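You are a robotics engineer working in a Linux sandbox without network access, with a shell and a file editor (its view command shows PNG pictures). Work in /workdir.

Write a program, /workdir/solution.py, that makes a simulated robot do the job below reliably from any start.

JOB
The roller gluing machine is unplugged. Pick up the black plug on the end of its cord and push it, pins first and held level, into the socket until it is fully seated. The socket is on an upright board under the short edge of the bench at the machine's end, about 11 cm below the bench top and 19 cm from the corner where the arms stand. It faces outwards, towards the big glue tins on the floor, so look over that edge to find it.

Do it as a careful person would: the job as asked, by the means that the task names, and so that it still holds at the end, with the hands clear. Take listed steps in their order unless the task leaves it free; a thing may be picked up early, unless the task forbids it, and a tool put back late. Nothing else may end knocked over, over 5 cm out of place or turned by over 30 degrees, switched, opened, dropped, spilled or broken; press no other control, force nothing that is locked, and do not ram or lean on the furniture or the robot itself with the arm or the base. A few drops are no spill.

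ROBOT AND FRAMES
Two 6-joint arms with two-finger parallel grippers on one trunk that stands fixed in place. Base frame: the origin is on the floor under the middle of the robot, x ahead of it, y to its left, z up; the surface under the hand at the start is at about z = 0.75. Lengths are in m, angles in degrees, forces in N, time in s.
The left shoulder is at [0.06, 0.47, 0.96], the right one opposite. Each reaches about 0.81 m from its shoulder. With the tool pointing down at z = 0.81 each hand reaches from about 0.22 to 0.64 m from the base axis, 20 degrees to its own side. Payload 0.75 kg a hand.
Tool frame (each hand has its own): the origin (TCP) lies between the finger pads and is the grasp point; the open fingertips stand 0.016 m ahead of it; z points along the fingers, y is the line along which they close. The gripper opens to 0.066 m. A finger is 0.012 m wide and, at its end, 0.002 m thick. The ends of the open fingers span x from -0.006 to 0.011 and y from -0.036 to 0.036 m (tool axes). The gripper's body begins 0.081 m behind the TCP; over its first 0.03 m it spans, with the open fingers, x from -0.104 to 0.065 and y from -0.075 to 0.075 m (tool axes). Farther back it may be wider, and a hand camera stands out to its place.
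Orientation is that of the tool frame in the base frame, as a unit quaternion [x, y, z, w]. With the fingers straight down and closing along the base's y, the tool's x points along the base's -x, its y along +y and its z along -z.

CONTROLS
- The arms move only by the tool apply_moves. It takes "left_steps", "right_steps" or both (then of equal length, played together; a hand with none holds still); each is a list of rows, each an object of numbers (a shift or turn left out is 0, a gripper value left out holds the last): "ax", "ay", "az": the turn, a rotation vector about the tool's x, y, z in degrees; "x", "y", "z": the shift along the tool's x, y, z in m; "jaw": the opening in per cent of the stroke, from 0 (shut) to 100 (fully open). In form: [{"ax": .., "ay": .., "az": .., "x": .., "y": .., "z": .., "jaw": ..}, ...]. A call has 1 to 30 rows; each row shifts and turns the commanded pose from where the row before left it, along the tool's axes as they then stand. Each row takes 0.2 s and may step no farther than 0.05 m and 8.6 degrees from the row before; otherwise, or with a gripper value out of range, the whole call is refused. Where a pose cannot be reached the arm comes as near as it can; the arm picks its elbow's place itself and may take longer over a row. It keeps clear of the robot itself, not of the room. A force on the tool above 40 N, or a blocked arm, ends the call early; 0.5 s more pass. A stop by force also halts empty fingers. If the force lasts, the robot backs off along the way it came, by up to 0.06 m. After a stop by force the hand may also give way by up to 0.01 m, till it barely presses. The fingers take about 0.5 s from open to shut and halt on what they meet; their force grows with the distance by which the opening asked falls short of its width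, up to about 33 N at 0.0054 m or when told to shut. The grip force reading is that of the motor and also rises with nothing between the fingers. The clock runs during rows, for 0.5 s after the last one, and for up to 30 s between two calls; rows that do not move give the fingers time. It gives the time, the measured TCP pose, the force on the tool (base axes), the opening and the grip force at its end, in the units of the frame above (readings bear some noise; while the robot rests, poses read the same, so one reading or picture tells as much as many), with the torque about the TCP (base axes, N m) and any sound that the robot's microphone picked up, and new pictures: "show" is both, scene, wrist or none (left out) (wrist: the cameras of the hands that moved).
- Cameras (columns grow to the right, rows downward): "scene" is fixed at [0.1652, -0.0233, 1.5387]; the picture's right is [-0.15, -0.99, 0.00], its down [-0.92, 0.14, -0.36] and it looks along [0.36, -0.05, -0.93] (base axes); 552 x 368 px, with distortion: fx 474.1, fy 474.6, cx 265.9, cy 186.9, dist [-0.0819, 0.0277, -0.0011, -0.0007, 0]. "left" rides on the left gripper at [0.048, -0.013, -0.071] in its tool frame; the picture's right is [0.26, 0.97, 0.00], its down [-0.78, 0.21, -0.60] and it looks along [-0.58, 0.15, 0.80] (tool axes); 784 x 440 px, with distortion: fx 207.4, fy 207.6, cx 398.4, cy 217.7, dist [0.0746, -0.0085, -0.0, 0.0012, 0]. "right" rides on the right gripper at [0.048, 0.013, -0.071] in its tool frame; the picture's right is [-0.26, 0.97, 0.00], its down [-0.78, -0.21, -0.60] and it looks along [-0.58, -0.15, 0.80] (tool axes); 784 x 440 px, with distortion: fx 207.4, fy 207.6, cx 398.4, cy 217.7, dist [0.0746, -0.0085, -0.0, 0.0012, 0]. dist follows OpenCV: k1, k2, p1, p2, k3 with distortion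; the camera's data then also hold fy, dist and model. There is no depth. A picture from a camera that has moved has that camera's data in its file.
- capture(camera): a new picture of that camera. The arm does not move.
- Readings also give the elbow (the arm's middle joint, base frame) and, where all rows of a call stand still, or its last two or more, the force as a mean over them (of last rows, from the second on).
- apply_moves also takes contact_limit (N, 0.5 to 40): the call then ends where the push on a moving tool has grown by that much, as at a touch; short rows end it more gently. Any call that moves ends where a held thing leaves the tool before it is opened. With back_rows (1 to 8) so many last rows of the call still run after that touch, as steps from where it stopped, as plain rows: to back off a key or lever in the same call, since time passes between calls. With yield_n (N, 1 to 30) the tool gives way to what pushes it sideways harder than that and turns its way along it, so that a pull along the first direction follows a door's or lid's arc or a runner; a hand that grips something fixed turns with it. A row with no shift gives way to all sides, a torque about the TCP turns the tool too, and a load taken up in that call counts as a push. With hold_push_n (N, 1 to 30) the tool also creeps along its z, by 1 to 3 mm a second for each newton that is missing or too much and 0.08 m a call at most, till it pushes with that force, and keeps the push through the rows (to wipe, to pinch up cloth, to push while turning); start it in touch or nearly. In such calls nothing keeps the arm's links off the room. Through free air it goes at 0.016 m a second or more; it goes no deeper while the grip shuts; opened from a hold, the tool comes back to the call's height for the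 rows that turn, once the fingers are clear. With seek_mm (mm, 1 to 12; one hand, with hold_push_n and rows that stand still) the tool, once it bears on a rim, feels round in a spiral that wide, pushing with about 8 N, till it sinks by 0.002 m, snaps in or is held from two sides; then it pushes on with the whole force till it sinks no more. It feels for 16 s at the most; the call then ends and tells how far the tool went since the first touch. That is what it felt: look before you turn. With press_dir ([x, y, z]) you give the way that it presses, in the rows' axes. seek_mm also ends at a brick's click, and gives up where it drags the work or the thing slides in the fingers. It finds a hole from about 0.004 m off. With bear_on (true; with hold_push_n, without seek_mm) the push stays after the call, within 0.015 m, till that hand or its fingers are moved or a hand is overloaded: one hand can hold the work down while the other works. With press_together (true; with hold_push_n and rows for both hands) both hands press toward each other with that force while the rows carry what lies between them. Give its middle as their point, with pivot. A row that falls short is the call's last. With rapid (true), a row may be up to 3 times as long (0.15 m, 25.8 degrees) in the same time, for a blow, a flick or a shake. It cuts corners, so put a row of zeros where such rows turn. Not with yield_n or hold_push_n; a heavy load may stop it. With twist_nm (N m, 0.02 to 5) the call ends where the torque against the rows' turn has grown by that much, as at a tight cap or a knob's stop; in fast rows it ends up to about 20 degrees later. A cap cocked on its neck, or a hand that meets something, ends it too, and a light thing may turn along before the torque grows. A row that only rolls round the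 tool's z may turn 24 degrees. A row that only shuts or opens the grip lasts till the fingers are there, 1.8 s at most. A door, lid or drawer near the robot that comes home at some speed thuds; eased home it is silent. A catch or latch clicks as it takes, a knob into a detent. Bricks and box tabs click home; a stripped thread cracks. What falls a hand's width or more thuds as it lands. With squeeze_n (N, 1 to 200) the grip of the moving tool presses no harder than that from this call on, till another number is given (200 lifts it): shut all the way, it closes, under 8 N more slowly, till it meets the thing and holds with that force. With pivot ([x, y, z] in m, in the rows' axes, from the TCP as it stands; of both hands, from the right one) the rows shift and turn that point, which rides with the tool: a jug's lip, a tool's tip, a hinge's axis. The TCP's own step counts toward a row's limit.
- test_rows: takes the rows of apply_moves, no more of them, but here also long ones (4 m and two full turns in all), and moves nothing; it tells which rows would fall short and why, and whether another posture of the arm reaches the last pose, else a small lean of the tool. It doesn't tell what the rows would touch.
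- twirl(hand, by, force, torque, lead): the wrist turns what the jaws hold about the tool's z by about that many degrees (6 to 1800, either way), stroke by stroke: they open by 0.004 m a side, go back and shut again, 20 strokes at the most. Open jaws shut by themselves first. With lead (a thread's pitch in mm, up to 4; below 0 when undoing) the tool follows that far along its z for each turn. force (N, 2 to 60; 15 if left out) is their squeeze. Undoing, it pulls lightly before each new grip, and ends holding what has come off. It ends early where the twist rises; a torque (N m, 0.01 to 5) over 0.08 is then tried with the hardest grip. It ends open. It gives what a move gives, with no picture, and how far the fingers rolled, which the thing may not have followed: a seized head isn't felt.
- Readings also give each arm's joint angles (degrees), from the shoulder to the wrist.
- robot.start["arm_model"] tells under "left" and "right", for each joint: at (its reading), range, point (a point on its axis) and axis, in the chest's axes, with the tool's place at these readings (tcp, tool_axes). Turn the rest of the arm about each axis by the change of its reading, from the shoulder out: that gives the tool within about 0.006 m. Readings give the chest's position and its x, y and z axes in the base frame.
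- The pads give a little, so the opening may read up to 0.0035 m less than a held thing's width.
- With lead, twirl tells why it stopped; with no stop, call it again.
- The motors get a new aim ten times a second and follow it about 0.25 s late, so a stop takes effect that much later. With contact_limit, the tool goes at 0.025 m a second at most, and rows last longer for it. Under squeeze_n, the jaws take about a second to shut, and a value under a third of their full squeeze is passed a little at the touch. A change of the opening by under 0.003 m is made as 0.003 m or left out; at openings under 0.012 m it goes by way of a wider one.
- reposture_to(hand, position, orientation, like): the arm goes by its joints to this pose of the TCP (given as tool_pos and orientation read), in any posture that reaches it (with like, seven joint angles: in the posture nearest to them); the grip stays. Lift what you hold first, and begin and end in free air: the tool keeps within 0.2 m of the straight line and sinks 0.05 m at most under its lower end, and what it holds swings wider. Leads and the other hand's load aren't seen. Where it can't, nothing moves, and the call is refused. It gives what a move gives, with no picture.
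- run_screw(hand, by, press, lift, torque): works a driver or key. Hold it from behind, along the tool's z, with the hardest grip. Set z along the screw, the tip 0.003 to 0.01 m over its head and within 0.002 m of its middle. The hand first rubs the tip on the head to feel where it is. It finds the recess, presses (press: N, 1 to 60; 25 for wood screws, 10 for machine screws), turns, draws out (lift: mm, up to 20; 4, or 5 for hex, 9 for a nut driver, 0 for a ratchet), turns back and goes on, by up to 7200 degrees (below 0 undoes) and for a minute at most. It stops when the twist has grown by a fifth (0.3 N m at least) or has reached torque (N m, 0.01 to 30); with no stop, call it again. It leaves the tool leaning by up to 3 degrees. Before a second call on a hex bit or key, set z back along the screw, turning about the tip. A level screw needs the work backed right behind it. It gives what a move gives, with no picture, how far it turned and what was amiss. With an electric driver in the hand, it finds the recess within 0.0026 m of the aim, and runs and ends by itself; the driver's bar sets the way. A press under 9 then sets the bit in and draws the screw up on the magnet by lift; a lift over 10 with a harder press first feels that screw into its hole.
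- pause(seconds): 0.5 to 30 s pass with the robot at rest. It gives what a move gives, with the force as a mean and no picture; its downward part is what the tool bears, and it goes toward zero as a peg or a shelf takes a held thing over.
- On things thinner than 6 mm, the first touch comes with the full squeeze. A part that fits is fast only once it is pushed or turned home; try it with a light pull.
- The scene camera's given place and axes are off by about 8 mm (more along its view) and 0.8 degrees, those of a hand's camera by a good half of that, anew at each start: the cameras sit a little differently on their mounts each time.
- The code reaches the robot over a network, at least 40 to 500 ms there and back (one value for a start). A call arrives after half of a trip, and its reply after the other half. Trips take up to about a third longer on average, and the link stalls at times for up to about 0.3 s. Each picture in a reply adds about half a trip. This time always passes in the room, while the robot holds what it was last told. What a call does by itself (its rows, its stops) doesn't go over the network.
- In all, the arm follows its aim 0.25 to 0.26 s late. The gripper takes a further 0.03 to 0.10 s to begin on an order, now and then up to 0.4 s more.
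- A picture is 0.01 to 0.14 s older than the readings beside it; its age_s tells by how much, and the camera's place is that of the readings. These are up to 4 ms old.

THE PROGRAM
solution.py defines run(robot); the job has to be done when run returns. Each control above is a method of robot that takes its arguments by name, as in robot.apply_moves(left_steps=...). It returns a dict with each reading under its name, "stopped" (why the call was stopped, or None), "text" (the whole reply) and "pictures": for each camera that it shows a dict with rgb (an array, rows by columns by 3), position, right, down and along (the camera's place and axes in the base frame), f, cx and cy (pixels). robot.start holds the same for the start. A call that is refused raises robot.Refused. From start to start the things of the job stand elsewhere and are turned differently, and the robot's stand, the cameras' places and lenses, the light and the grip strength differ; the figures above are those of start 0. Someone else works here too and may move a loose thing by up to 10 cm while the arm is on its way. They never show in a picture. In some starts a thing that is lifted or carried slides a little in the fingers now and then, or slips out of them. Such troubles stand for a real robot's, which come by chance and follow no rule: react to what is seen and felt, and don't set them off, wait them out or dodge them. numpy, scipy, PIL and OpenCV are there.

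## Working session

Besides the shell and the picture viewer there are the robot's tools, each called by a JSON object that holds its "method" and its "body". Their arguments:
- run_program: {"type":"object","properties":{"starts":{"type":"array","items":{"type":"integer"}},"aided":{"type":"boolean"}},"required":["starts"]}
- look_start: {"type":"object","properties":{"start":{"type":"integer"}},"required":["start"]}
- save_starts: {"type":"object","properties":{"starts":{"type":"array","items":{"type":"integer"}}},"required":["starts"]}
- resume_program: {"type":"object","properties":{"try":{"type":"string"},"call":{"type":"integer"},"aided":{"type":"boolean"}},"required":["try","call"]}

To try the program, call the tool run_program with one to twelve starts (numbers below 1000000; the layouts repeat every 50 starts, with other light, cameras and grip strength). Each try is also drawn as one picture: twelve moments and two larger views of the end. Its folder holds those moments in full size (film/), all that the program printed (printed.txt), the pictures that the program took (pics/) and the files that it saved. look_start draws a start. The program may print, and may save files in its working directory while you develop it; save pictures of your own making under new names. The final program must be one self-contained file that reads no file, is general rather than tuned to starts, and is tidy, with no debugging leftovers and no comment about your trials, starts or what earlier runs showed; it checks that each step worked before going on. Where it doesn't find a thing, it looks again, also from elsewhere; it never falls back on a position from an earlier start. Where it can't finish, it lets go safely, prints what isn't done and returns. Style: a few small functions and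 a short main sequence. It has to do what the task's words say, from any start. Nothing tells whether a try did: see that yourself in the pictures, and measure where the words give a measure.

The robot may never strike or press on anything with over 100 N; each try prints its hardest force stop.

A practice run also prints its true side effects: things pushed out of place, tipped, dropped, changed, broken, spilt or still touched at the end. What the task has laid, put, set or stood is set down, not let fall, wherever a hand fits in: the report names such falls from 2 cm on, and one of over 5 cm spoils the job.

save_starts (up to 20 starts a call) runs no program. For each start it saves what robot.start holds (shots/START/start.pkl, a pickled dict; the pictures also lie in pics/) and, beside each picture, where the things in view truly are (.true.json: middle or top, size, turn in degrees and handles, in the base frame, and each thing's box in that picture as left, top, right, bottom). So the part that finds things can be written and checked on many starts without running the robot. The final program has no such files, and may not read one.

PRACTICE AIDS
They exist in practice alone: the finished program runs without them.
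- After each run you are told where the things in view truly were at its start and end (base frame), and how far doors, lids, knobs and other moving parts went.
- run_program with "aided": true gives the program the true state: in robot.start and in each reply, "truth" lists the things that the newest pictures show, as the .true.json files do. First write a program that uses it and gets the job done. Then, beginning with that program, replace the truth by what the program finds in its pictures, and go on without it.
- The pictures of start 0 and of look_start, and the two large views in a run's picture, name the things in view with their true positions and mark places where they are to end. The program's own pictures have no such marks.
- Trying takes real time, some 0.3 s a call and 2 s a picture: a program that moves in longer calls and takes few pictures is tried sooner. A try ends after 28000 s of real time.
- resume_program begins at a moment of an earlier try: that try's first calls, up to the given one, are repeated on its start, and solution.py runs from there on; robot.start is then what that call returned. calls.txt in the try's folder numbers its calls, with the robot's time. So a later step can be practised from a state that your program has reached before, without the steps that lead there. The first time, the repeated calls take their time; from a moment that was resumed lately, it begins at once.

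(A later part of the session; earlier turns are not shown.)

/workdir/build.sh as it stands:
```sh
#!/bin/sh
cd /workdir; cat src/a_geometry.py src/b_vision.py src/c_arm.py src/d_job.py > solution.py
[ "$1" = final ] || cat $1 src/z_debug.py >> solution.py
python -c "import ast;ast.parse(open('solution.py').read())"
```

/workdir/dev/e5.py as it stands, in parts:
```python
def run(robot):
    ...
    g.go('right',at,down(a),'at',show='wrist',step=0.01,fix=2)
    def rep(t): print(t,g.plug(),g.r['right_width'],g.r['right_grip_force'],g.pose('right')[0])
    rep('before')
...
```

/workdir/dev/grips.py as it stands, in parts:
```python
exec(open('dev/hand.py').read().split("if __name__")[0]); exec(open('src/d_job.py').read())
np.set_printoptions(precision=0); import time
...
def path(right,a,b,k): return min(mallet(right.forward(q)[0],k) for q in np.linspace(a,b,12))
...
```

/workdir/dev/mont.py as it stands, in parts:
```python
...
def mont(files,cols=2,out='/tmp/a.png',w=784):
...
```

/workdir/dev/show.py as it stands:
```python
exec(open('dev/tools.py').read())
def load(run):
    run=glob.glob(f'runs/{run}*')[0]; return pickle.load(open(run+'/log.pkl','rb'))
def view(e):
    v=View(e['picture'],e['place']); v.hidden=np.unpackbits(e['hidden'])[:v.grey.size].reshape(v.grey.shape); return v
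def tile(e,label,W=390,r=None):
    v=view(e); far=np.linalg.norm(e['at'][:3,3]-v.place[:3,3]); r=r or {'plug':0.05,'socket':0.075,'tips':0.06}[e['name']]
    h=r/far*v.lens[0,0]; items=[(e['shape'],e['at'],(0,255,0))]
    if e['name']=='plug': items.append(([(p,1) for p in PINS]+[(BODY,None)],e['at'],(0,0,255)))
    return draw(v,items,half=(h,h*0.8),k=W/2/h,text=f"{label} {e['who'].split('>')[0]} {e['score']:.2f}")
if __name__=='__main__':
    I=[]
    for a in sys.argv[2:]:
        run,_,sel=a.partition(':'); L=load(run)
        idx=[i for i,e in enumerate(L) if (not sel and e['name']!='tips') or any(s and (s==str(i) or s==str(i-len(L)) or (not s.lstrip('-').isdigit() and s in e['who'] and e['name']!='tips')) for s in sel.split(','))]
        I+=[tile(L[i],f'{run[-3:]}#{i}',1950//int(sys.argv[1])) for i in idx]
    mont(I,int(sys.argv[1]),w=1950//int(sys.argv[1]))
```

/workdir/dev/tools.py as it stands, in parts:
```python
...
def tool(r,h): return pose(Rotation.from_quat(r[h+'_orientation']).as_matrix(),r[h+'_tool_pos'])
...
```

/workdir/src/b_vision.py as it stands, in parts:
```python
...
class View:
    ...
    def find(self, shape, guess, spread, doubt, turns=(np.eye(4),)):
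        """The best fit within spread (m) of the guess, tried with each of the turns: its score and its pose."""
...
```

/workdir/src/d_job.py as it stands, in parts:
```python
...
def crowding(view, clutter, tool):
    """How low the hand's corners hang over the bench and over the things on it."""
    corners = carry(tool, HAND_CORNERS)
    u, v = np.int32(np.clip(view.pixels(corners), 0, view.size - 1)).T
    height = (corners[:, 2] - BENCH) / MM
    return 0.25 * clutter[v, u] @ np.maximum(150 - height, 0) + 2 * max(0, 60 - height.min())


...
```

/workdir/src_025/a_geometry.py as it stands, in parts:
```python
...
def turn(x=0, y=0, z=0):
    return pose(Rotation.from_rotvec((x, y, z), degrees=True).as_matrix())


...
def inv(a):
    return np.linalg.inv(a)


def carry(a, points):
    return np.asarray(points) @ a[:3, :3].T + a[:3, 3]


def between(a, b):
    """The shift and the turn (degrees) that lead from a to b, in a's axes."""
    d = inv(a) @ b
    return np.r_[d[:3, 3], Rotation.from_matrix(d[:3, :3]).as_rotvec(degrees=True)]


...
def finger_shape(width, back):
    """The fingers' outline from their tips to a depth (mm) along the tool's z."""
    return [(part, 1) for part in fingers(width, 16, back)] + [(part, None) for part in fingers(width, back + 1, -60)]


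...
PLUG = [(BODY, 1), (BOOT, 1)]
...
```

```bash
cd /workdir && for w in "0.25 150" "0.5 170" "0.8 150"; do set -- $w; sed "s/return 0.25 \* clutter\[v, u\] @ np.maximum(150 - height, 0)/return $1 * clutter[v, u] @ np.maximum($2 - height, 0)/" src/d_job.py > /tmp/dj.py; sed "s#src/d_job.py#/tmp/dj.py#" dev/grips.py > /tmp/g.py; echo == $w; python /tmp/g.py | sed 's/survey \[[^]]*\]//' | awk '{n=NF; m=$(n-3)<$(n-4)?$(n-3):$(n-4); if (m<45 || /False/) print}' | cut -c1-170; done
```

```text
== 0.25 150
3 -55 -45  [ 0.  7. -7.] [47. 57. 51.  0. 72. 12.] [  30.   49.   76.   53.   81. -127.] False mallet 127 156 124 66 raised z 904
4 -125 1  [ -1.  -2. -10.] [38. 65. 34. 11. 76. 71.] [ 45.  43.  68.  10.  63. 116.] True mallet 77 79 -7 -7 raised z 921
5 168 0  [ 0. -3. -9.] [ 32.  42.  82.  21.  44. -59.] [ 38.  35.  85.  23.  54. -80.] True mallet 96 73 21 21 raised z 907
7 151 5  [-1. -3. -9.] [ 39.  31. 102.  -3.  30. -19.] [ 42.  29.  96.  24.  48. -79.] True mallet 87 47 29 29 raised z 895
8 -54 -45  [ 0.  7. -7.] [52. 53. 59.  0. 68. 16.] [  30.   49.   76.   53.   81. -127.] False mallet 153 202 168 66 raised z 901
12 116 14  [ 0. -5. -9.] [39. 33. 99. -7. 33. 18.] [ 38.  29. 101.  40.  45. -95.] True mallet 81 48 33 33 raised z 897
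16 170 3  [-1. -3. -9.] [ 30.  40.  86.  12.  38. -58.] [ 35.  43.  71.  22.  61. -80.] True mallet 115 68 44 44 raised z 907
23 46 28  [ 0. -5. -9.] [38. 53. 58. -2. 69. 82.] [ 34.  35.  89.  37.  51. -94.] True mallet 78 71 19 14 raised z 909
26 -157 7  [-3. -3. -9.] [ 34.  39.  86.  15.  37. -88.] [ 42.  41.  74.  21.  57. -73.] True mallet 93 53 20 20 raised z 907
29 115 9  [ 0. -3. -9.] [25. 43. 78.  0. 48. -1.] [ 30.  38.  81.  23.  58. -87.] True mallet 80 33 19 20 raised z 908
== 0.5 170
3 -55 -45  [-3.  7. -7.] [41. 55. 56. 17. 68. -1.] [  30.   49.   76.   53.   81. -127.] False mallet 127 132 89 66 raised z 903
4 -125 1  [ -1.  -2. -10.] [  39.   64.   35.   11.   75. -108.] [ 46.  44.  67.   9.  64. -63.] True mallet 77 81 32 32 raised z 921
5 168 0  [ 0. -3. -9.] [ 32.  42.  82.  21.  44. -59.] [ 38.  35.  85.  23.  54. -80.] True mallet 96 73 21 21 raised z 907
7 151 5  [-1. -3. -9.] [ 39.  31. 102.  -3.  30. -19.] [ 42.  29.  96.  24.  48. -79.] True mallet 87 47 29 29 raised z 895
8 -54 -45  [-3.  7. -7.] [46. 51. 65. 18. 63.  2.] [  30.   49.   76.   53.   81. -127.] False mallet 153 169 134 66 raised z 899
16 170 3  [-1. -3. -9.] [ 30.  40.  86.  12.  38. -58.] [ 35.  43.  71.  22.  61. -80.] True mallet 115 68 44 44 raised z 907
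23 46 28  [ 0. -7. -7.] [ 43.  52.  61. -18.  67.  94.] [  29.   37.   94.   58.   54. -114.] True mallet 78 74 54 35 raised z 909
26 -157 7  [-3. -3. -9.] [ 34.  39.  86.  15.  37. -88.] [ 42.  41.  74.  21.  57. -73.] True mallet 93 53 20 20 raised z 907
29 115 9  [ 0. -5. -9.] [24. 38. 90.  0. 31. -1.] [ 26.  38.  84.  35.  58. -98.] True mallet 80 33 24 33 raised z 907
== 0.8 150
3 -55 -45  [-3.  7. -7.] [41. 55. 56. 17. 68. -1.] [  30.   49.   76.   53.   81. -127.] False mallet 127 132 89 66 raised z 903
4 -125 1  [ -1.  -2. -10.] [  39.   64.   35.   11.   75. -108.] [ 46.  44.  67.   9.  64. -63.] True mallet 77 81 32 32 raised z 921
5 168 0  [ 0. -3. -9.] [ 32.  42.  82.  21.  44. -59.] [ 38.  35.  85.  23.  54. -80.] True mallet 96 73 21 21 raised z 907
8 -54 -45  [-3.  7. -7.] [46. 51. 65. 18. 63.  2.] [  30.   49.   76.   53.   81. -127.] False mallet 153 169 134 66 raised z 899
23 46 28  [ 0. -7. -7.] [ 43.  52.  61. -18.  67.  94.] [  29.   37.   94.   58.   54. -114.] True mallet 78 74 54 35 raised z 909
26 -157 7  [-3. -3. -9.] [ 34.  39.  86.  15.  37. -88.] [ 42.  41.  74.  21.  57. -73.] True mallet 93 53 20 20 raised z 907
29 115 9  [ 0. -3. -9.] [25. 43. 78.  0. 48. -1.] [ 30.  38.  81.  23.  58. -87.] True mallet 80 33 19 20 raised z 908
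```

```bash
cd /workdir && sed -i "s/return 0.25 \* clutter\[v, u\] @ np.maximum(150 - height, 0)/return 0.5 * clutter[v, u] @ np.maximum(170 - height, 0)/" src/d_job.py && ./build.sh
```

```text
(no output)
```

{"method": "run_program", "body": {"starts": [3,8,6,23], "aided": true}}

```text
start 3: the program ran to its end; ended at 183 s after 104 calls; force stops 0; side effects: none; picture: runs/027_start3/film.png
truly, at the start (base frame, m): roller gluing machine plug middle [0.443, -0.06, 0.766], turned -55.0 degrees; socket middle [0.48, -0.002, 0.64], turned -180.0 degrees; wooden mallet middle [0.744, -0.316, 0.804], turned 151.0 degrees; roller gluing machine cord middle [0.576, 0.002, 0.661]; tangle of rubber bands middle [0.665, -0.12, 0.769], turned 105.0 degrees
truly, at the end (base frame, m): roller gluing machine plug middle [0.48, 0.012, 0.64], turned 0.0 degrees; socket middle [0.48, -0.002, 0.64], turned -180.0 degrees; roller gluing machine cord middle [0.606, 0.013, 0.706]; tangle of rubber bands middle [0.665, -0.12, 0.769], turned 105.0 degrees; tangle of rubber bands middle [0.723, -0.105, 0.769], turned 105.0 degrees; white work tray middle [0.615, -0.385, 0.765], turned 90.0 degrees; batch card middle [0.602, -0.57, 0.759], turned 99.0 degrees; glued block of batch cards middle [0.598, -0.575, 0.755], turned 92.0 degrees; tangle of rubber bands middle [0.687, -0.204, 0.769], turned 105.0 degrees; wooden mallet middle [0.744, -0.316, 0.804], turned 151.0 degrees; rubber band tin middle [0.716, -0.195, 0.769], turned 105.0 degrees; rubber stamp middle [0.595, -0.7, 0.79], turned 90.0 degrees
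Once more: the plug had to be turned round first.
The plug is seated in the socket.

start 8: the program ran to its end; ended at 234 s after 134 calls; force stops 0; side effects: none; picture: runs/027_start8/film.png
truly, at the start (base frame, m): roller gluing machine plug middle [0.396, -0.041, 0.766], turned -54.0 degrees; socket middle [0.48, -0.002, 0.64], turned -180.0 degrees; roller gluing machine cord middle [0.558, 0.003, 0.661]; wooden mallet middle [0.744, -0.316, 0.804], turned 151.0 degrees; tangle of rubber bands middle [0.665, -0.12, 0.769], turned 105.0 degrees
truly, at the end (base frame, m): roller gluing machine plug middle [0.48, 0.012, 0.64], turned 1.0 degrees; socket middle [0.48, -0.002, 0.64], turned -180.0 degrees; roller gluing machine cord middle [0.603, 0.017, 0.697]; tangle of rubber bands middle [0.665, -0.12, 0.769], turned 105.0 degrees; tangle of rubber bands middle [0.723, -0.105, 0.769], turned 105.0 degrees; white work tray middle [0.615, -0.385, 0.765], turned 90.0 degrees; batch card middle [0.602, -0.57, 0.759], turned 99.0 degrees; glued block of batch cards middle [0.598, -0.575, 0.755], turned 92.0 degrees; wooden mallet middle [0.744, -0.316, 0.804], turned 151.0 degrees; tangle of rubber bands middle [0.687, -0.204, 0.769], turned 105.0 degrees; rubber band tin middle [0.716, -0.195, 0.769], turned 105.0 degrees; rubber stamp middle [0.595, -0.7, 0.79], turned 90.0 degrees; tangle of rubber bands middle [0.745, -0.187, 0.769], turned 105.0 degrees
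Once more: the plug had to be turned round first.
Once more: the plug is not where it should be.
The plug is seated in the socket.

start 6: the program ran to its end; ended at 107 s after 73 calls; force stops 0; side effects: none; picture: runs/027_start6/film.png
truly, at the start (base frame, m): roller gluing machine plug middle [0.482, -0.089, 0.771], turned 101.0 degrees; socket middle [0.48, -0.002, 0.64], turned -180.0 degrees; wooden mallet middle [0.744, -0.316, 0.804], turned 151.0 degrees; tangle of rubber bands middle [0.665, -0.12, 0.769], turned 105.0 degrees; tangle of rubber bands middle [0.687, -0.204, 0.769], turned 105.0 degrees; white work tray middle [0.615, -0.385, 0.765], turned 90.0 degrees; tangle of rubber bands middle [0.709, -0.285, 0.769], turned 105.0 degrees; rubber band tin middle [0.716, -0.195, 0.769], turned 105.0 degrees; tangle of rubber bands middle [0.723, -0.105, 0.769], turned 105.0 degrees; tangle of rubber bands middle [0.745, -0.187, 0.769], turned 105.0 degrees
truly, at the end (base frame, m): roller gluing machine plug middle [0.48, 0.012, 0.64], turned 0.0 degrees; socket middle [0.48, -0.002, 0.64], turned -180.0 degrees; tangle of rubber bands middle [0.665, -0.12, 0.769], turned 105.0 degrees; roller gluing machine cord middle [0.707, -0.013, 0.578]; white work tray middle [0.615, -0.385, 0.765], turned 90.0 degrees; batch card middle [0.602, -0.57, 0.759], turned 99.0 degrees; glued block of batch cards middle [0.598, -0.575, 0.755], turned 92.0 degrees; tangle of rubber bands middle [0.687, -0.204, 0.769], turned 105.0 degrees; wooden mallet middle [0.744, -0.316, 0.804], turned 151.0 degrees; rubber band tin middle [0.716, -0.195, 0.769], turned 105.0 degrees; rubber stamp middle [0.595, -0.7, 0.79], turned 90.0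 degrees
The plug is seated in the socket.

start 23: the program ran to its end; ended at 226 s after 134 calls; force stops 7, the hardest at 43 N; side effects: none; picture: runs/027_start23/film.png
truly, at the start (base frame, m): roller gluing machine plug middle [0.505, -0.136, 0.769], turned 46.0 degrees; socket middle [0.48, -0.002, 0.64], turned -180.0 degrees; wooden mallet middle [0.744, -0.316, 0.804], turned 151.0 degrees; white work tray middle [0.615, -0.385, 0.765], turned 90.0 degrees; tangle of rubber bands middle [0.687, -0.204, 0.769], turned 105.0 degrees; tangle of rubber bands middle [0.665, -0.12, 0.769], turned 105.0 degrees; tangle of rubber bands middle [0.709, -0.285, 0.769], turned 105.0 degrees; rubber band tin middle [0.716, -0.195, 0.769], turned 105.0 degrees; tangle of rubber bands middle [0.745, -0.187, 0.769], turned 105.0 degrees; glue pot lid middle [0.77, -0.409, 0.834], turned 90.0 degrees; tangle of rubber bands middle [0.723, -0.105, 0.769], turned 105.0 degrees; tangle of rubber bands middle [0.767, -0.269, 0.769], turned 105.0 degrees; roller gluing machine cord middle [0.692, -0.011, 0.668]; batch card middle [0.602, -0.57, 0.759], turned 99.0 degrees
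truly, at the end (base frame, m): roller gluing machine plug middle [0.418, -0.04, 0.768], turned 131.0 degrees; socket middle [0.48, -0.002, 0.64], turned -180.0 degrees
Once more: the plug is not where it should be.
Once more: the right hand met something.
Once more: the plug is not where it should be.
Once more: the right hand met something.
The plug is not seated: the socket was not found.
```

```bash
cd /workdir; grep -v '^  c' runs/027_start23/debug.txt | grep -v ' tips 0\| socket 0\|plug_on_bench.* plug 0\.[0-4]' | sed 's/fetch_and_start>//' | cut -c1-200 | head -48
```

```text
c4 t7 #4 find_plug>plug_on_bench plug 0.76 at [ 514.3 -151.3  775.6] [46.2 26.3 -2.3] d [-5.7  4.7  0.6 25.7  8.4 44.8] (0.1s) T[ 505. -136.  769.] y46.0 t28
c6 t12 #6 find_plug>plug_on_bench plug 0.80 at [ 507.9 -141.6  774.9] [50.5 24.   3.1] d [ 1.9  8.4 -0.1 21.1 13.5 50.4] (0.8s) T[ 505. -136.  769.] y46.0 t28
c6 t12 #7 find_plug>plug_on_bench plug 0.81 at [ 508.9 -140.6  773.3] [49.1 22.8  0.2] d [ 3.7  9.2 -7.3 -3.4  3.7  2.7] (0.1s) T[ 505. -136.  769.] y46.0 t28
grip [ 0.  13.2  7.4] [ 0.  -0.7 -0.7] [ 45.   52.   63.1 -24.4  65.4  96.1] [  29.5   38.3   91.    57.5   54.2 -112.5] True
c9 t19 #9 pick_up>follow plug 0.84 at [ 514.9 -134.8  781.2] [49.1 24.  -0.7] d [ 8.3  2.3  7.7  1.2 -0.9 -0.1] (0.1s) T[ 505. -136.  769.] y46.0 t28
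c11 t22 #11 pick_up>follow plug 0.80 at [ 513.7 -134.6  780.8] [49.3 23.9 -1.2] d [-0.7  0.9 -0.8 -0.2 -0.5  0.2] (0.1s) T[ 505. -136.  769.] y46.0 t28
c18 t34 #12 pick_up>follow plug 0.61 at [425.2 -85.  815.3] [-166.3    7.4    0.3] d [-1.3 -9.  -6.5  6.7  0.2 -1.1] (0.1s) T[437. -95. 823.] y-168.0 t1
c18 t34 #13 pick_up>follow plug 0.59 at [423.2 -87.3 814.8] [-152.3   12.2   -6.3] d [ 1.2 -7.4 -7.1 12.2 -4.9 12.1] (0.5s) T[437. -95. 823.] y-168.0 t1
c20 t38 #15 hand_over>plug_on_offer plug 0.54 at [436.1 -88.7 839.9] [-174.4   -0.7  -11.9] d [ -9.8   9.1  23.2  -8.7 -12.6  -7.2] (2.9s) T[437. -95. 823.] y-168.0 t1
c20 t38 #16 hand_over>plug_on_offer plug 0.63 at [435.  -92.5 836.5] [-172.4   -1.5    0.6] d [ 0.7  3.8 -3.6 -0.6 12.5  2.1] (0.1s) T[437. -95. 823.] y-168.0 t1
c22 t43 #17 hand_over>plug_on_offer>follow plug 0.49 at [437.8 -91.1 839.6] [-177.2   -6.    -9. ] d [-1.5  2.6  0.  -5.7  3.1 -1.8] (0.1s) T[437. -95. 823.] y-168.0 t1
c22 t43 #18 hand_over>plug_on_offer>follow plug 0.49 at [438.  -90.7 840. ] [-177.5   -6.7   -9. ] d [-1.7  2.2  0.4 -6.4  3.  -2. ] (1.3s) T[437. -95. 823.] y-168.0 t1
TROUBLE the plug is not where it should be
c34 t70 #23 find_plug>plug_on_bench plug 0.52 at [421.8 -49.9 774.1] [142.    0.2  -0.4] d [ -2.2  -1.9  -0.9   0.6   0.1 142. ] (0.1s) T[418. -40. 768.] y131.0 t87
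c38 t78 #27 find_plug>plug_on_bench plug 0.57 at [197.2  85.4 773.5] [-137.6   20.6  -12.8] d [   9.2   -6.6   -1.5   -5.7  -30.7 -137.3] (0.4s) T[418. -40. 768.] y131.0 t87
grip [2.2 6.6 9.9] [-0.1 -0.3 -0.9] [ 75.4  61.3  41.7   1.5  80.8 -53. ] [ 38.5  37.1  81.9  22.5  54.9 -78.6] True
  !! 40 pick_up>go>reach>lead_to>drive None None ["right hand out of reach, approached as far as the arm can: row 4 (row 4: the arm would meet the robot's body; short by 0.011 m and 2.0 degrees)"]
  !! 41 pick_up>go>reach>lead_to>drive None None ["right hand out of reach, approached as far as the arm can: row 1 (row 1: the arm would meet the robot's body; short by 0.017 m and 3.0 degrees)"]
  !! 42 pick_up>go>reach>lead_to>drive None None ["right hand out of reach, approached as far as the arm can: row 1 (row 1: the arm would meet the robot's body; short by 0.017 m and 3.0 degrees)"]
  !! 43 pick_up>go>reach>lead_to>drive None None ["right hand out of reach, approached as far as the arm can: row 1 (row 1: the arm would meet the robot's body; short by 0.017 m and 3.0 degrees)"]
TROUBLE the right hand met something
  !! 53 clear_hands>reach>lead_to>drive stopped in row 3 (right hand): the force on the tool passed its limit at 40 N (the readings are from after the stop) (hand on the other arm); the commanded pose
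  !! 54 clear_hands>reach>lead_to>drive stopped in row 3 (right hand): the force on the tool passed its limit at 40 N (the readings are from after the stop) (hand on the other arm); the commanded pose
  !! 55 clear_hands>reach>lead_to>drive stopped in row 3 (right hand): the force on the tool passed its limit at 40 N (the readings are from after the stop) (hand on the other arm); the commanded pose
  !! 56 clear_hands>reach>lead_to>drive stopped in row 3 (right hand): the force on the tool passed its limit at 40 N (the readings are from after the stop) (hand on the other arm); the commanded pose
c59 t114 #32 find_plug>plug_on_bench plug 0.52 at [421.7 -49.9 774.5] [141.2  -1.9  -0.3] d [ -2.3  -1.9  -0.5  -0.4  -2.5 141.2] (0.1s) T[418. -40. 768.] y131.0 t87
c63 t122 #36 find_plug>plug_on_bench plug 0.57 at [198.6  75.2 777.6] [-145.2   25.6  -11.6] d [  10.6  -14.8    2.6   -4.4  -37.1 -144.1] (0.4s) T[418. -40. 768.] y131.0 t87
grip [0.  9.4 9.4] [ 0.  -0.5 -0.9] [ 71.8  59.1  45.8  10.   80.5 -49.8] [ 34.7  36.6  86.4  36.5  52.2 -91.9] True
c66 t129 #38 pick_up>follow plug 0.21 at [174.8  88.8 774.5] [-157.1   30.5   -4.6] d [ 13.2 -23.7   5.4   3.3   1.4 -11.1] (0.1s) T[418. -40. 768.] y131.0 t87
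c66 t129 #39 pick_up>follow plug 0.40 at [165.5  82.7 757.3] [-175.3   11.4  -12. ] d [ 20.9 -31.4 -11.9 -19.5 -10.  -25.2] (1.2s) T[418. -40. 768.] y131.0 t87
TROUBLE the plug is not where it should be
  !! 76 clear_hands>reach>lead_to>drive stopped in row 3 (right hand): the force on the tool passed its limit at 40 N (the readings are from after the stop) (hand on the other arm); the commanded pose
  !! 77 clear_hands>reach>lead_to>drive stopped in row 3 (right hand): the force on the tool passed its limit at 40 N (the readings are from after the stop) (hand on the other arm); the commanded pose
  !! 78 clear_hands>reach>lead_to>drive stopped in row 4 (right hand): the force on the tool passed its limit at 43 N (the readings are from after the stop) (hand on the other arm); the commanded pose
c81 t158 #44 find_plug>plug_on_bench plug 0.52 at [421.9 -50.1 774.5] [142.4   1.3  -0.2] d [ -2.1  -2.1  -0.5   0.8   1.5 142.4] (0.1s) T[418. -40. 768.] y131.0 t87
c85 t166 #48 find_plug>plug_on_bench plug 0.60 at [199.1  98.9 768. ] [-152.4   23.4   -6.4] d [   9.1    4.9   -7.    -0.7  -33.1 -150.7] (0.4s) T[418. -40. 768.] y131.0 t87
grip [0.  9.4 9.4] [ 0.  -0.5 -0.9] [ 72.9  60.1  45.4   9.   73.8 -44.4] [ 34.7  36.6  86.4  36.5  52.2 -91.9] True
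  !! 87 pick_up>go>reach>lead_to>drive None None ["right hand out of reach, approached as far as the arm can: row 5 (row 5: the arm would meet the robot's body; short by 0.013 m and 2.0 degrees)"]
  !! 88 pick_up>go>reach>lead_to>drive None None ["right hand out of reach, approached as far as the arm can: row 1 (row 1: the arm would meet the robot's body; short by 0.019 m and 3.0 degrees)"]
  !! 89 pick_up>go>reach>lead_to>drive None None ["right hand out of reach, approached as far as the arm can: row 1 (row 1: the arm would meet the robot's body; short by 0.018 m and 3.0 degrees)"]
  !! 90 pick_up>go>reach>lead_to>drive None None ["right hand out of reach, approached as far as the arm can: row 1 (row 1: the arm would meet the robot's body; short by 0.019 m and 3.0 degrees)"]
TROUBLE the right hand met something
  !! 94 clear_hands>go>reach>lead_to>drive None None ['left hand out of reach, approached as far as the arm can: row 3 (row 3: joint 4 at its end (1 is at the shoulder); short by 0.007 m and 2.0 degre
  !! 96 clear_hands>reach>lead_to>drive None None ['left hand out of reach, approached as far as the arm can: row 9 (row 9: the arm would meet the other arm; short by 0.015 m and 6.0 degrees)']
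  !! 98 clear_hands>go>reach>lead_to>drive None None ['right hand out of reach, approached as far as the arm can: row 1 (row 1: the arm would meet the other arm; short by 0.01 m and 0.0 degrees)']
  !! 99 clear_hands>go>reach>lead_to>drive None None ['right hand out of reach, approached as far as the arm can: row 1 (row 1: the arm would meet the other arm; short by 0.013 m and 1.0 degrees)']
  !! 100 clear_hands>go>reach>lead_to>drive None None ['right hand out of reach, approached as far as the arm can: row 1 (row 1: the arm would meet the other arm; short by 0.012 m and 1.0 degrees)']
  !! 101 clear_hands>go>reach>lead_to>drive None None ['right hand out of reach, approached as far as the arm can: row 1 (row 1: the arm would meet the other arm; short by 0.012 m and 1.0 degrees)']
```

```bash
cd /workdir && grep -v '^  c' runs/027_start8/debug.txt | grep -v ' tips 0\| socket 0\|plug_on_bench.* plug 0\.[0-4]' | sed 's/fetch_and_start>//' | cut -c1-200 | head -32
```

```text
c4 t8 #4 find_plug>plug_on_bench plug 0.71 at [413.1 -42.1 776.3] [-57.1 -46.    1.4] d [  3.1   3.9   1.3 -41.4  24.1 -54.4] (0.1s) T[396. -41. 766.] y-54.0 t45
c6 t14 #6 find_plug>plug_on_bench plug 0.55 at [411.8 -33.2 749.5] [-25.  -44.7   2.5] d [ 17.8  18.8 -25.5 -43.5  12.1 -24.7] (1.1s) T[396. -41. 766.] y-54.0 t45
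c6 t14 #7 find_plug>plug_on_bench plug 0.71 at [404.5 -42.4 764.1] [-56.5 -46.6 -10.3] d [ -4.1   3.6 -13.9  -0.6 -12.1   0.4] (0.1s) T[396. -41. 766.] y-54.0 t45
grip [ 2.2 -5.1  7.3] [-0.1  0.7 -0.7] [50.6 54.6 57.4  1.3 69.8  9.3] [  31.4   48.1   77.6   54.    79.7 -126.7] False
c9 t20 #9 pick_up>follow plug 0.79 at [408.9 -44.7 768.2] [-56.2 -45.  -10.7] d [ 5.1 -1.3  3.7  1.5 -0.6 -0. ] (0.1s) T[396. -41. 766.] y-54.0 t45
c11 t22 #11 pick_up>follow plug 0.76 at [405.9 -42.2 768. ] [-54.4 -45.4  -9.6] d [-3.8 -0.7 -0.1 -0.1 -0.2  1.3] (0.1s) T[396. -41. 766.] y-54.0 t45
c18 t34 #12 pick_up>follow plug 0.36 at [370.7 -93.1 816.8] [34.6 11.6 -2.1] d [-3.7 -6.4 -5.6  0.6  1.6 -4.7] (0.1s) T[386. -80. 830.] y30.0 t16
c18 t34 #13 pick_up>follow plug 0.63 at [368.4 -81.9 818.1] [38.7 -7.2 -1.9] d [  1.5   3.8  -6.6 -18.    2.6   0.4] (1.0s) T[386. -80. 830.] y30.0 t16
TROUBLE the plug had to be turned round first
c32 t65 #18 find_plug>plug_on_bench plug 0.58 at [430.2 -56.5 774.2] [133.1  40.6   4.5] d [  2.2   1.5  -0.8  15.3  49.1 127.8] (0.1s) T[414. -54. 766.] y-57.0 t45
c34 t71 #20 find_plug>plug_on_bench plug 0.72 at [418.  -54.1 767.2] [-41.2 -42.9   0.9] d [ 10.   11.9  -7.8 -40.7  16.3 -39.6] (1.1s) T[414. -54. 766.] y-57.0 t45
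c34 t71 #22 find_plug>plug_on_bench plug 0.74 at [420.1 -54.6 763.9] [124.9  45.8   8.6] d [  9.2  -2.1 -11.1   5.9  -1.6  -5.3] (0.1s) T[414. -54. 766.] y-57.0 t45
grip [-2.2 13.1  7.3] [ 0.1 -0.7 -0.7] [48.3 52.2 61.1  2.4 67.6  6.3] [  29.9   36.5   94.6   58.7   53.  -114.2] True
c37 t77 #24 pick_up>follow plug 0.79 at [426.7 -57.8 767.6] [121.7  45.   10.3] d [-7.1  0.2  4.2 -0.4 -0.6 -2.4] (0.1s) T[414. -54. 766.] y-57.0 t45
c39 t79 #26 pick_up>follow plug 0.79 at [424.7 -55.5 767.6] [122.1  45.4  10.3] d [3.  0.4 0.2 0.3 0.4 0.4] (0.1s) T[414. -54. 766.] y-57.0 t45
c44 t88 #27 pick_up>follow plug 0.47 at [ 417.7 -108.4  813.6] [-173.2    2.2    3.8] d [-4.7 10.8 -3.8  2.6 -2.  -2.1] (0.1s) T[ 432. -100.  822.] y2.0 t6
c44 t88 #28 pick_up>follow plug 0.64 at [411.3 -90.8 810.8] [-173.4   14.4    3.3] d [-0.9 -7.6 -6.3 14.8 -2.7 -1.2] (0.7s) T[ 432. -100.  822.] y2.0 t6
c46 t92 #30 hand_over>plug_on_offer plug 0.49 at [ 415.6 -111.8  823.1] [-176.     0.1    6.5] d [ -2.4  23.6   6.5 -13.9   2.7  -3.9] (2.5s) T[ 432. -100.  822.] y2.0 t6
c46 t92 #31 hand_over>plug_on_offer plug 0.72 at [ 418.2 -105.3  825.9] [-180.    -5.     4.6] d [-3.3 -6.3  2.5 -4.7 -1.7 -4.4] (0.1s) T[ 432. -100.  822.] y2.0 t6
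c48 t98 #32 hand_over>plug_on_offer>follow plug 0.49 at [427.7 -98.7 826.2] [-179.    -5.5   13.8] d [-13.2 -12.3   1.6  -4.9   7.5  -3.9] (0.1s) T[ 432. -100.  822.] y2.0 t6
c48 t98 #33 hand_over>plug_on_offer>follow plug 0.50 at [428.  -98.2 826.7] [-179.9   -8.3   14.3] d [-13.6 -12.8   2.1  -7.6   8.1  -5.4] (1.1s) T[ 432. -100.  822.] y2.0 t6
TROUBLE the plug is not where it should be
c60 t125 #38 find_plug>plug_on_bench plug 0.73 at [ 444.9 -117.9  774.2] [-44.6  32.7   2.6] d [  2.9   0.1  -0.8  32.  -10.3 -42.6] (0.1s) T[ 430. -106.  772.] y-39.0 t37
c62 t130 #40 find_plug>plug_on_bench plug 0.68 at [ 423.4 -121.7  775. ] [-40.5  15.6  -1.1] d [  1.4   4.3  -0.   14.6  -6.5 -40.4] (1.2s) T[ 430. -106.  772.] y-39.0 t37
c62 t130 #41 find_plug>plug_on_bench plug 0.65 at [ 424.  -121.2  775.7] [-40.   35.5  -2.7] d [-13.  -13.5   9.8   2.8  -2.7   3.9] (0.1s) T[ 430. -106.  772.] y-39.0 t37
grip [-2.2  9.7  9.1] [ 0.1 -0.2 -1. ] [ 47.6  40.4  83.4 -11.5  50.9   5.6] [ 42.3  36.6  81.1  10.5  58.1 112. ] True
c65 t135 #43 pick_up>follow plug 0.72 at [ 437.8 -115.4  778.6] [-41.4  14.3   7.1] d [ 6.8 14.5 -0.4 -1.2  8.  -0.9] (0.2s) T[ 430. -106.  772.] y-39.0 t37
c67 t138 #45 pick_up>follow plug 0.74 at [ 434.8 -116.3  776.4] [-40.3  20.9  17.9] d [-1.5 -3.1 -1.7  6.2 11.1  2.5] (0.1s) T[ 430. -106.  772.] y-39.0 t37
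c75 t150 #46 pick_up>follow plug 0.80 at [409.7 -87.7 813.7] [-165.6    5.1    4.3] d [-1.2 -5.6 -5.2  5.3 -3.9  0.6] (0.1s) T[414. -83. 814.] y-173.0 t8
c77 t153 #48 hand_over>plug_on_offer plug 0.77 at [401.7 -85.3 816.8] [-176.5   -2.7    8.7] d [  7.   -4.    3.8  -6.4   4.3 -11.6] (2.8s) T[414. -83. 814.] y-173.0 t8
c77 t153 #49 hand_over>plug_on_offer plug 0.77 at [402.2 -83.8 817.6] [-176.1   -3.5   11.5] d [-0.7 -1.5  0.7 -0.8  2.8  0.2] (0.1s) T[414. -83. 814.] y-173.0 t8
c79 t158 #50 hand_over>plug_on_offer>follow plug 0.74 at [405.5 -82.5 817.8] [-177.1   -3.4    8.6] d [-4.1 -2.6  0.3 -0.6 -0.1 -0.7] (0.2s) T[414. -83. 814.] y-173.0 t8
```

```bash
cd /workdir && grep -v '^  c' runs/027_start3/debug.txt | grep -v ' tips 0\| socket 0\|plug_on_bench.* plug 0\.[0-4]' | sed 's/fetch_and_start>//' | cut -c1-200 | head -14; grep '^  c' runs/027_start8/debug.txt | sed 's/fetch_and_start>//;s/>reach>lead_to>drive//' | sed -n '10,26p' | cut -c1-190; python dev/show.py 6 027_start23:11,12,15,16,17,23 027_start8:12,18,22,27,31,46
```

```text
c4 t8 #4 find_plug>plug_on_bench plug 0.73 at [466.1 -61.7 776. ] [-57.1 -44.4 -11.2] d [  2.1   2.3   1.  -45.4  12.2 -49.7] (0.1s) T[443. -60. 766.] y-55.0 t45
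c6 t14 #6 find_plug>plug_on_bench plug 0.56 at [458.  -49.7 736.6] [-75.7 -47.5 -15.1] d [ 22.   22.3 -38.4 -48.7  18.8 -64.5] (1.2s) T[443. -60. 766.] y-55.0 t45
c6 t14 #7 find_plug>plug_on_bench plug 0.65 at [446.6 -62.4 767.1] [-53.1 -47.2  -2.4] d [-13.3  -5.8 -15.9  -2.5   5.9   3.1] (0.1s) T[443. -60. 766.] y-55.0 t45
grip [ 4.4 -4.8  7. ] [-0.3  0.7 -0.7] [41.  57.3 52.8 15.2 72.1 -2.3] [  30.9   49.5   74.6   53.5   80.9 -125.7] False
c9 t20 #9 pick_up>follow plug 0.75 at [448.4 -60.6 769.1] [-55.5 -46.6  -4.5] d [-0.3  0.3  3.3  0.6 -0.4 -1.7] (0.1s) T[443. -60. 766.] y-55.0 t45
c11 t23 #11 pick_up>follow plug 0.71 at [448.5 -59.5 770. ] [-54.5 -47.2  -3.1] d [-0.8 -0.1  1.2 -0.6  0.7  0.8] (0.1s) T[443. -60. 766.] y-55.0 t45
c16 t32 #12 pick_up>follow plug 0.53 at [380.1 -85.  813. ] [34.7 22.3  1.8] d [-0.2  2.3 -3.5 12.3 11.4  0.5] (0.1s) T[379. -73. 807.] y31.0 t60
c16 t32 #13 pick_up>follow plug 0.64 at [376.7 -80.4 809.6] [35.5 46.2  4.2] d [-1.2  7.4 -7.7 36.3 14.   0.3] (0.9s) T[379. -73. 807.] y31.0 t60
TROUBLE the plug had to be turned round first
c30 t65 #18 find_plug>plug_on_bench plug 0.76 at [408.4 -72.8 777.6] [-14.9  24.9   6.5] d [  0.4   5.2   2.6  25.5   3.2 -13.2] (0.1s) T[391. -63. 771.] y-14.0 t23
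c32 t70 #20 find_plug>plug_on_bench plug 0.66 at [390.  -73.3 774.6] [-18.2   0.7   0.6] d [ -2.    0.7  -0.4   0.8   0.5 -18.2] (0.7s) T[391. -63. 771.] y-14.0 t23
c32 t70 #21 find_plug>plug_on_bench plug 0.65 at [391.5 -71.9 772.6] [-11.7  21.1   6.1] d [-16.2  -5.2  -4.9  -4.    0.8   2.5] (0.1s) T[391. -63. 771.] y-14.0 t23
grip [2.2 7.  9.8] [-0.1  0.  -1. ] [ 47.2  48.3  68.    8.8  66.9 -28.4] [ 45.3  41.   72.2   0.   66.8 120.3] True
c35 t76 #23 pick_up>follow plug 0.77 at [393.3 -72.1 778.4] [-14.    5.5   0.9] d [2.7 2.2 3.7 4.7 0.6 4.3] (0.1s) T[391. -63. 771.] y-14.0 t23
  c15 pick_up>take>grip right p[407.2 -43.9 776.4] q[50.3 53.7 58.6  1.6 69.2  7.5] lag[-0.2 -2.3  0.9 -0.1 -0.5 -0.1] w36.6 F[ 7.6 10.2 -2.2] {'jaw': 0, 'rest': 2}
  c16 pick_up>go>reach>lead_to right p[407.1 -44.2 805.6] q[50.4 51.2 57.6  1.4 72.9  7.5] lag[-0.3 -2.6  0.1  0.2 -0.2  0.1] w36.6 F[ 2.6  4.2 -8.9] {'stride': 0.015}
  c17 pick_up>reach>lead_to right p[376.5 -90.8 827.8] q[  31.5   47.6   77.9   53.6   79.5 -126.1] lag[-0.3 -2.   0.5  0.3  0.2 -0.6] w36.6 F[16.7 10.9 -9.1] {'stride': 0.02}
  c19 clear_hands>go>reach>lead_to left p[454.9 213.7 747.9] q[ 9.3 56.  96.5 83.9 71.9 64.4] lag[-0.7 -2.1  0.8 -0.9 -0.2 -0.2] w66.0 F[ 12.6  -3.5 -13. ] {'stride': 0.01}
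  c20 clear_hands>go>reach>lead_to left p[455.9 215.5 909.9] q[  8.9  31.6 103.7  79.7  75.   81.1] lag[-0.3 -2.   0.2 -0.9 -0.3  1. ] w66.0 F[15.  -3.7 -8.3] {'stride': 0.02}
  c21 clear_hands>grip left p[454.2 215.6 910.8] q[  9.   31.3 104.1  79.6  75.   81.2] lag[-0.4 -1.7 -0.1 -0.8 -0.3  1. ] w30.0 F[15.8 -2.9 -8.2] {'jaw': 45, 'rest': 2}
  c22 clear_hands>go>reach>lead_to left p[460.5 263.7 930.2] q[  2.2  28.4 105.1  76.5  79.3  81.5] lag[-0.3 -1.8  0.4 -0.7 -0.3  0. ] w30.0 F[15.5 -2.8 -8.1] {'stride': 0.015}
  c23 clear_hands>reach>lead_to left p[ 458.9  265.3 1015.2] q[  1.9  16.5 105.4  77.1  79.3  81.1] lag[-0.  -2.   0.  -0.6 -0.2  0.4] w30.0 F[ 8.9 -0.2 -5.6] 
  c24 clear_hands>reach>lead_to left p[ 341.5   96.3 1014.9] q[52.8 22.5 67.4  0.4 90.7 53. ] lag[ 0.3  1.  -0.6 -0.4  0.1 -0. ] w30.0 F[-10.9  15.4  -6.5] 
  c25 clear_hands>set_down>go>reach>lead_to right p[377.1 -91.8 787.9] q[  31.4   52.7   76.7   54.    77.3 -129.2] lag[-0.2  0.2  0.2  0.2 -0.4 -0.2] w36.6 F[-12.6  -9.    5.8] {'stride': 0
  c26 clear_hands>grip right p[377.8 -91.2 787.3] q[  31.4   52.7   76.8   54.2   77.  -129.2] lag[-0.2  0.2  0.2  0.1 -0.1 -0.2] w65.3 F[-9.2 -6.   5.4] {'jaw': 100, 'rest': 2}
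  c27 clear_hands>go>reach>lead_to right p[ 406.3 -118.9  816.5] q[  26.9   50.    75.5   52.3   81.  -128.5] lag[-0.3 -2.3  0.1 -0.3  0.1  0.1] w65.3 F[-0.8  1.3 -8.1] {'stride': 0.015}
  c28 clear_hands>reach>lead_to right p[ 425.7 -112.   919.8] q[  26.6   37.8   75.4   52.3   81.2 -128.7] lag[-0.  -2.   0.2  0.  -0.1  0.2] w65.3 F[14.4  8.4 -4.6] 
  c29 clear_hands>reach>lead_to right p[ 328.9 -450.  1004.8] q[  3.5 -17.2 118.7   1.1  76.4   3. ] lag[ 0.2 -0.9 -0.  -1.1  0.2  1. ] w65.3 F[12.2  1.1  3.4] 
  c30 find_socket>go>reach>lead_to left p[451.2 169.  743.3] q[15.3 57.4 93.5 87.3 69.4 65.8] lag[-0.5  0.6  0.4 -0.3 -0.7  0.7] w66.0 F[ 4.7 -1.3  3.7] {'jaw': 100}
  c33 find_plug>go>reach>lead_to right p[ 375.2 -111.7  884.8] q[ 49.4  18.7 101.7  -2.5  40.4   6.1] lag[-0.2  0.9 -0.7  0.3 -0.4 -0.4] w65.3 F[-7.9 -9.4  1.5] {'jaw': 100}
  c35 pick_up>reach>lead_to right p[433.  -36.8 891.2] q[48.6 40.6 61.3  2.1 67.3  6.4] lag[-0.4  0.2 -0.4  0.3  0.4 -0.1] w65.3 F[-13.9 -15.4  -0.9] 
```

View /tmp/a.png

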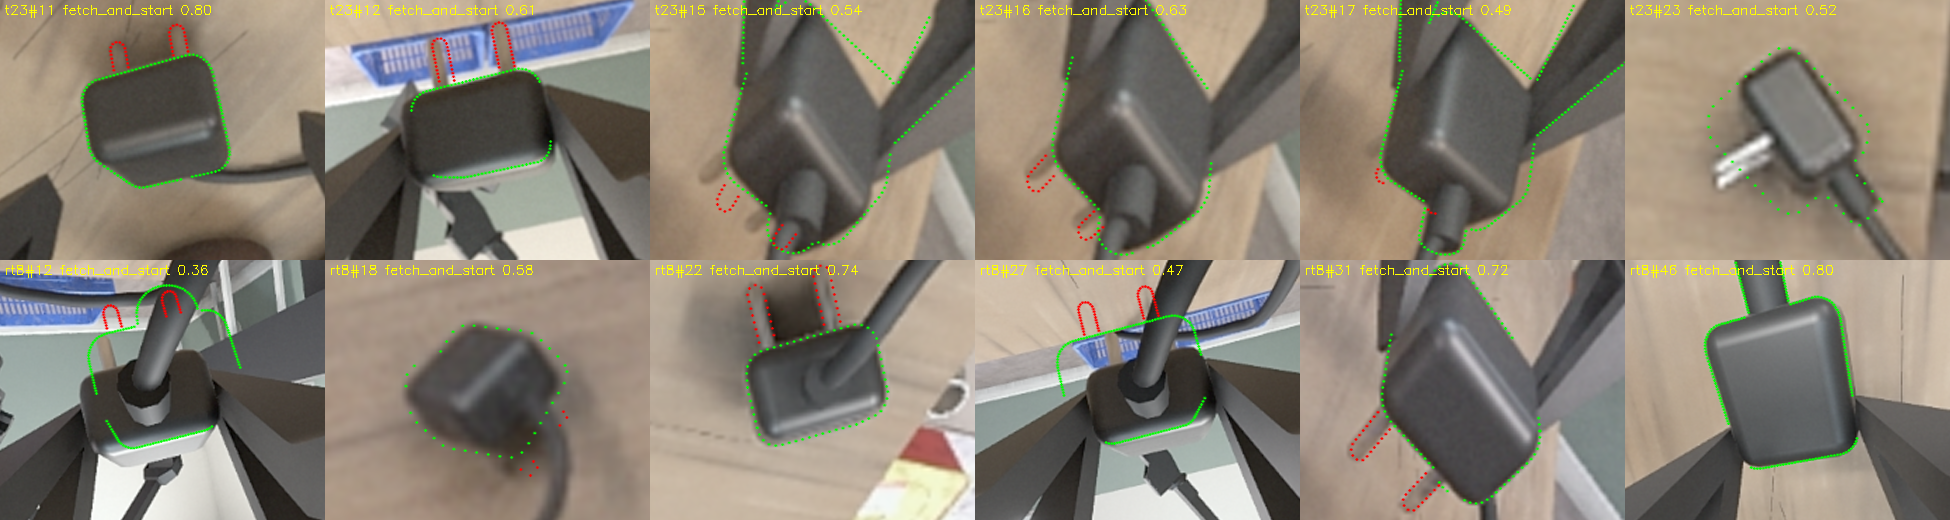

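```bash
cd /workdir && cat > dev/offer.py <<'EOF'
exec(open('dev/show.py').read().split("if __name__")[0])
import os
def _p(*a): pass
exec(open('src/d_job.py').read())
np.set_printoptions(precision=1)
def handovers(runs):
    for run in sorted(sum([glob.glob(f'runs/{a}*') for a in runs],[])):
        if not os.path.exists(run+'/log.pkl'): continue
        L=pickle.load(open(run+'/log.pkl','rb')); cur=None
        for i,e in enumerate(L):
            if e['name']!='plug': continue
            if 'hand_over' in e['who'] and e['reply']['right_width']<0.045:
                if cur is None:
                    j=max(k for k in range(i) if L[k]['name']=='plug' and 'hand_over' not in L[k]['who']) if 'pick_up' in L[i-2]['who']+L[i-1]['who'] and L[i-1]['name']!='plug' else i-2
                    while L[j-1]['call']==L[j]['call'] and L[j-1]['name']=='plug': j-=1
                    cur=dict(run=run[5:],first=L[j],looks={})
                cur['looks'].setdefault(e['call'],[]).append((i,e))
            elif cur is not None:
                yield cur; cur=None
        if cur: yield cur
if __name__=='__main__':
  I=[]
  for h in handovers(sys.argv[1:]):
    f=h['first']; rt=tool(f['reply'],'right'); held=inv(rt)@f['guess']; w=f['reply']['right_width']
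    wedges=[(carry(inv(held),part),wt) for part,wt in finger_shape(w+0.001,-28)]
    alone=PLUG+[(p,None) for p,_ in wedges]
    turns=[turn(z=yaw)@turn(x=tilt) for yaw in (-6,0,6) for tilt in (-6,0,6)]
    wide=[turn(z=yaw)@turn(x=tilt) for yaw in (-6,0,6) for tilt in (-24,-16,-8,0,8,16,24)]
    tog=f['guess']; out=[]
    for n,(c,es) in enumerate(h['looks'].items()):
        e=es[0][1]; v=view(e); old=es[-1][1]
        s,tog=v.find(PLUG+wedges,tog,[0.05,0.012,0.006,0.004,0.004,0.004,0.004][n],(6,6,6),turns)
        s2,p=v.find(alone,tog,0.005,(5,5,5),wide)
        d=between(old['at'],p)
        out.append(f"{e['score']:.2f}/{old['score']:.2f}>{s:.2f}/{s2:.2f}({np.linalg.norm(d[:3])*1000:.0f},{np.linalg.norm(d[3:]):.0f})")
        if n==min(2,len(h['looks'])-1): I.append(tile(dict(e,at=p,score=s2,shape=alone),h['run'],243))
    print(h['run'],' '.join(out[:5]),'slip',between(tog,p)*(1e3,1e3,1e3,1,1,1),flush=True)
  mont(I,8,w=243)
EOF
python dev/offer.py 025 026 027
```

```text
025_start10 0.77/0.77>0.76/0.75(2,6) 0.73/0.73>0.73/0.75(1,3) 0.71/0.71>0.71/0.75(2,3) 0.68/0.68>0.67/0.76(1,3) slip [-2.6 -1.4  2.3 -4.3  4.4  1.1]
025_start13 0.73/0.73>0.77/0.74(1,4) 0.66/0.66>0.71/0.75(1,3) 0.65/0.65>0.71/0.76(1,4) 0.62/0.62>0.66/0.77(1,4) slip [-0.   0.9 -0.5 -0.3  1.8  1.4]
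025_start2 0.63/0.63>0.75/0.76(10,6) 0.65/0.65>0.65/0.76(10,5) 0.66/0.66>0.62/0.75(8,4) 0.66/0.66>0.57/0.73(9,6) 0.65/0.65>0.55/0.74(9,5) slip [-0.9  0.4  0.1 -2.1 -2.9  0.3]
025_start7 0.80/0.80>0.80/0.76(4,5) 0.77/0.77>0.74/0.73(2,3) 0.74/0.74>0.67/0.75(2,2) 0.69/0.69>0.63/0.75(2,2) slip [-0.1 -1.5  0.7  2.7  4.2  0.6]
026_start11 0.77/0.74>0.76/0.73(0,2) 0.77/0.75>0.76/0.75(0,0) 0.73/0.75>0.73/0.74(0,0) 0.69/0.75>0.68/0.75(0,1) slip [-0.6  0.1  0.2 -1.8  0.2  1.1]
026_start14 0.80/0.73>0.83/0.75(3,3) 0.76/0.75>0.79/0.74(0,1) 0.74/0.75>0.77/0.75(0,1) 0.70/0.75>0.75/0.76(0,1) slip [-0.4 -0.3  0.2  0.1  1.8  1. ]
026_start15 0.76/0.70>0.76/0.73(2,3) 0.71/0.73>0.70/0.73(0,1) 0.69/0.74>0.67/0.74(0,0) 0.68/0.74>0.65/0.75(0,0) slip [-3.  -2.3  2.7 -2.3  3.3  0.9]
026_start2 0.73/0.76>0.79/0.76(0,3) 0.72/0.75>0.72/0.75(1,0) 0.69/0.75>0.68/0.74(0,1) 0.69/0.76>0.65/0.74(0,0) slip [-1.4 -0.2  0.7 -3.6  1.6  1.1]
026_start7 0.79/0.75>0.76/0.74(0,0) 0.73/0.75>0.68/0.75(1,2) 0.68/0.76>0.63/0.77(0,1) 0.63/0.76>0.61/0.75(0,0) slip [-3.1 -3.7  2.7  0.2  2.9  2.3]
027_start23 0.54/0.63>0.69/0.75(4,5) 0.49/0.49>0.70/0.76(8,18) slip [-0.8  0.1  0.1 -1.   0.1  1.1]
027_start3 0.73/0.74>0.65/0.72(1,3) 0.68/0.75>0.64/0.72(0,6) 0.61/0.74>0.60/0.70(1,5) 0.56/0.73>0.57/0.70(0,1) 0.56/0.75>0.54/0.71(0,2) slip [-0.3 -3.   2.6  4.1  9.5 -0.1]
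027_start6 0.71/0.76>0.78/0.76(2,5) 0.64/0.76>0.75/0.75(0,1) 0.61/0.76>0.73/0.75(0,1) 0.57/0.75>0.71/0.75(0,0) slip [-0.   0.1 -0.  -0.1  0.8  0.4]
027_start8 0.49/0.72>0.58/0.71(0,3) 0.49/0.50>0.45/0.48(8,35) slip [  0.5 -11.1  -1.3 -24.5   0.    7.9]
027_start8 0.77/0.77>0.57/0.53(27,15) 0.74/0.78>0.55/0.47(34,14) 0.73/0.77>0.52/0.57(33,29) 0.73/0.77>0.52/0.48(29,14) 0.71/0.77>0.51/0.49(24,18) slip [-4.8 -2.1  2.  -4.9 -5.6 -5.1]
```

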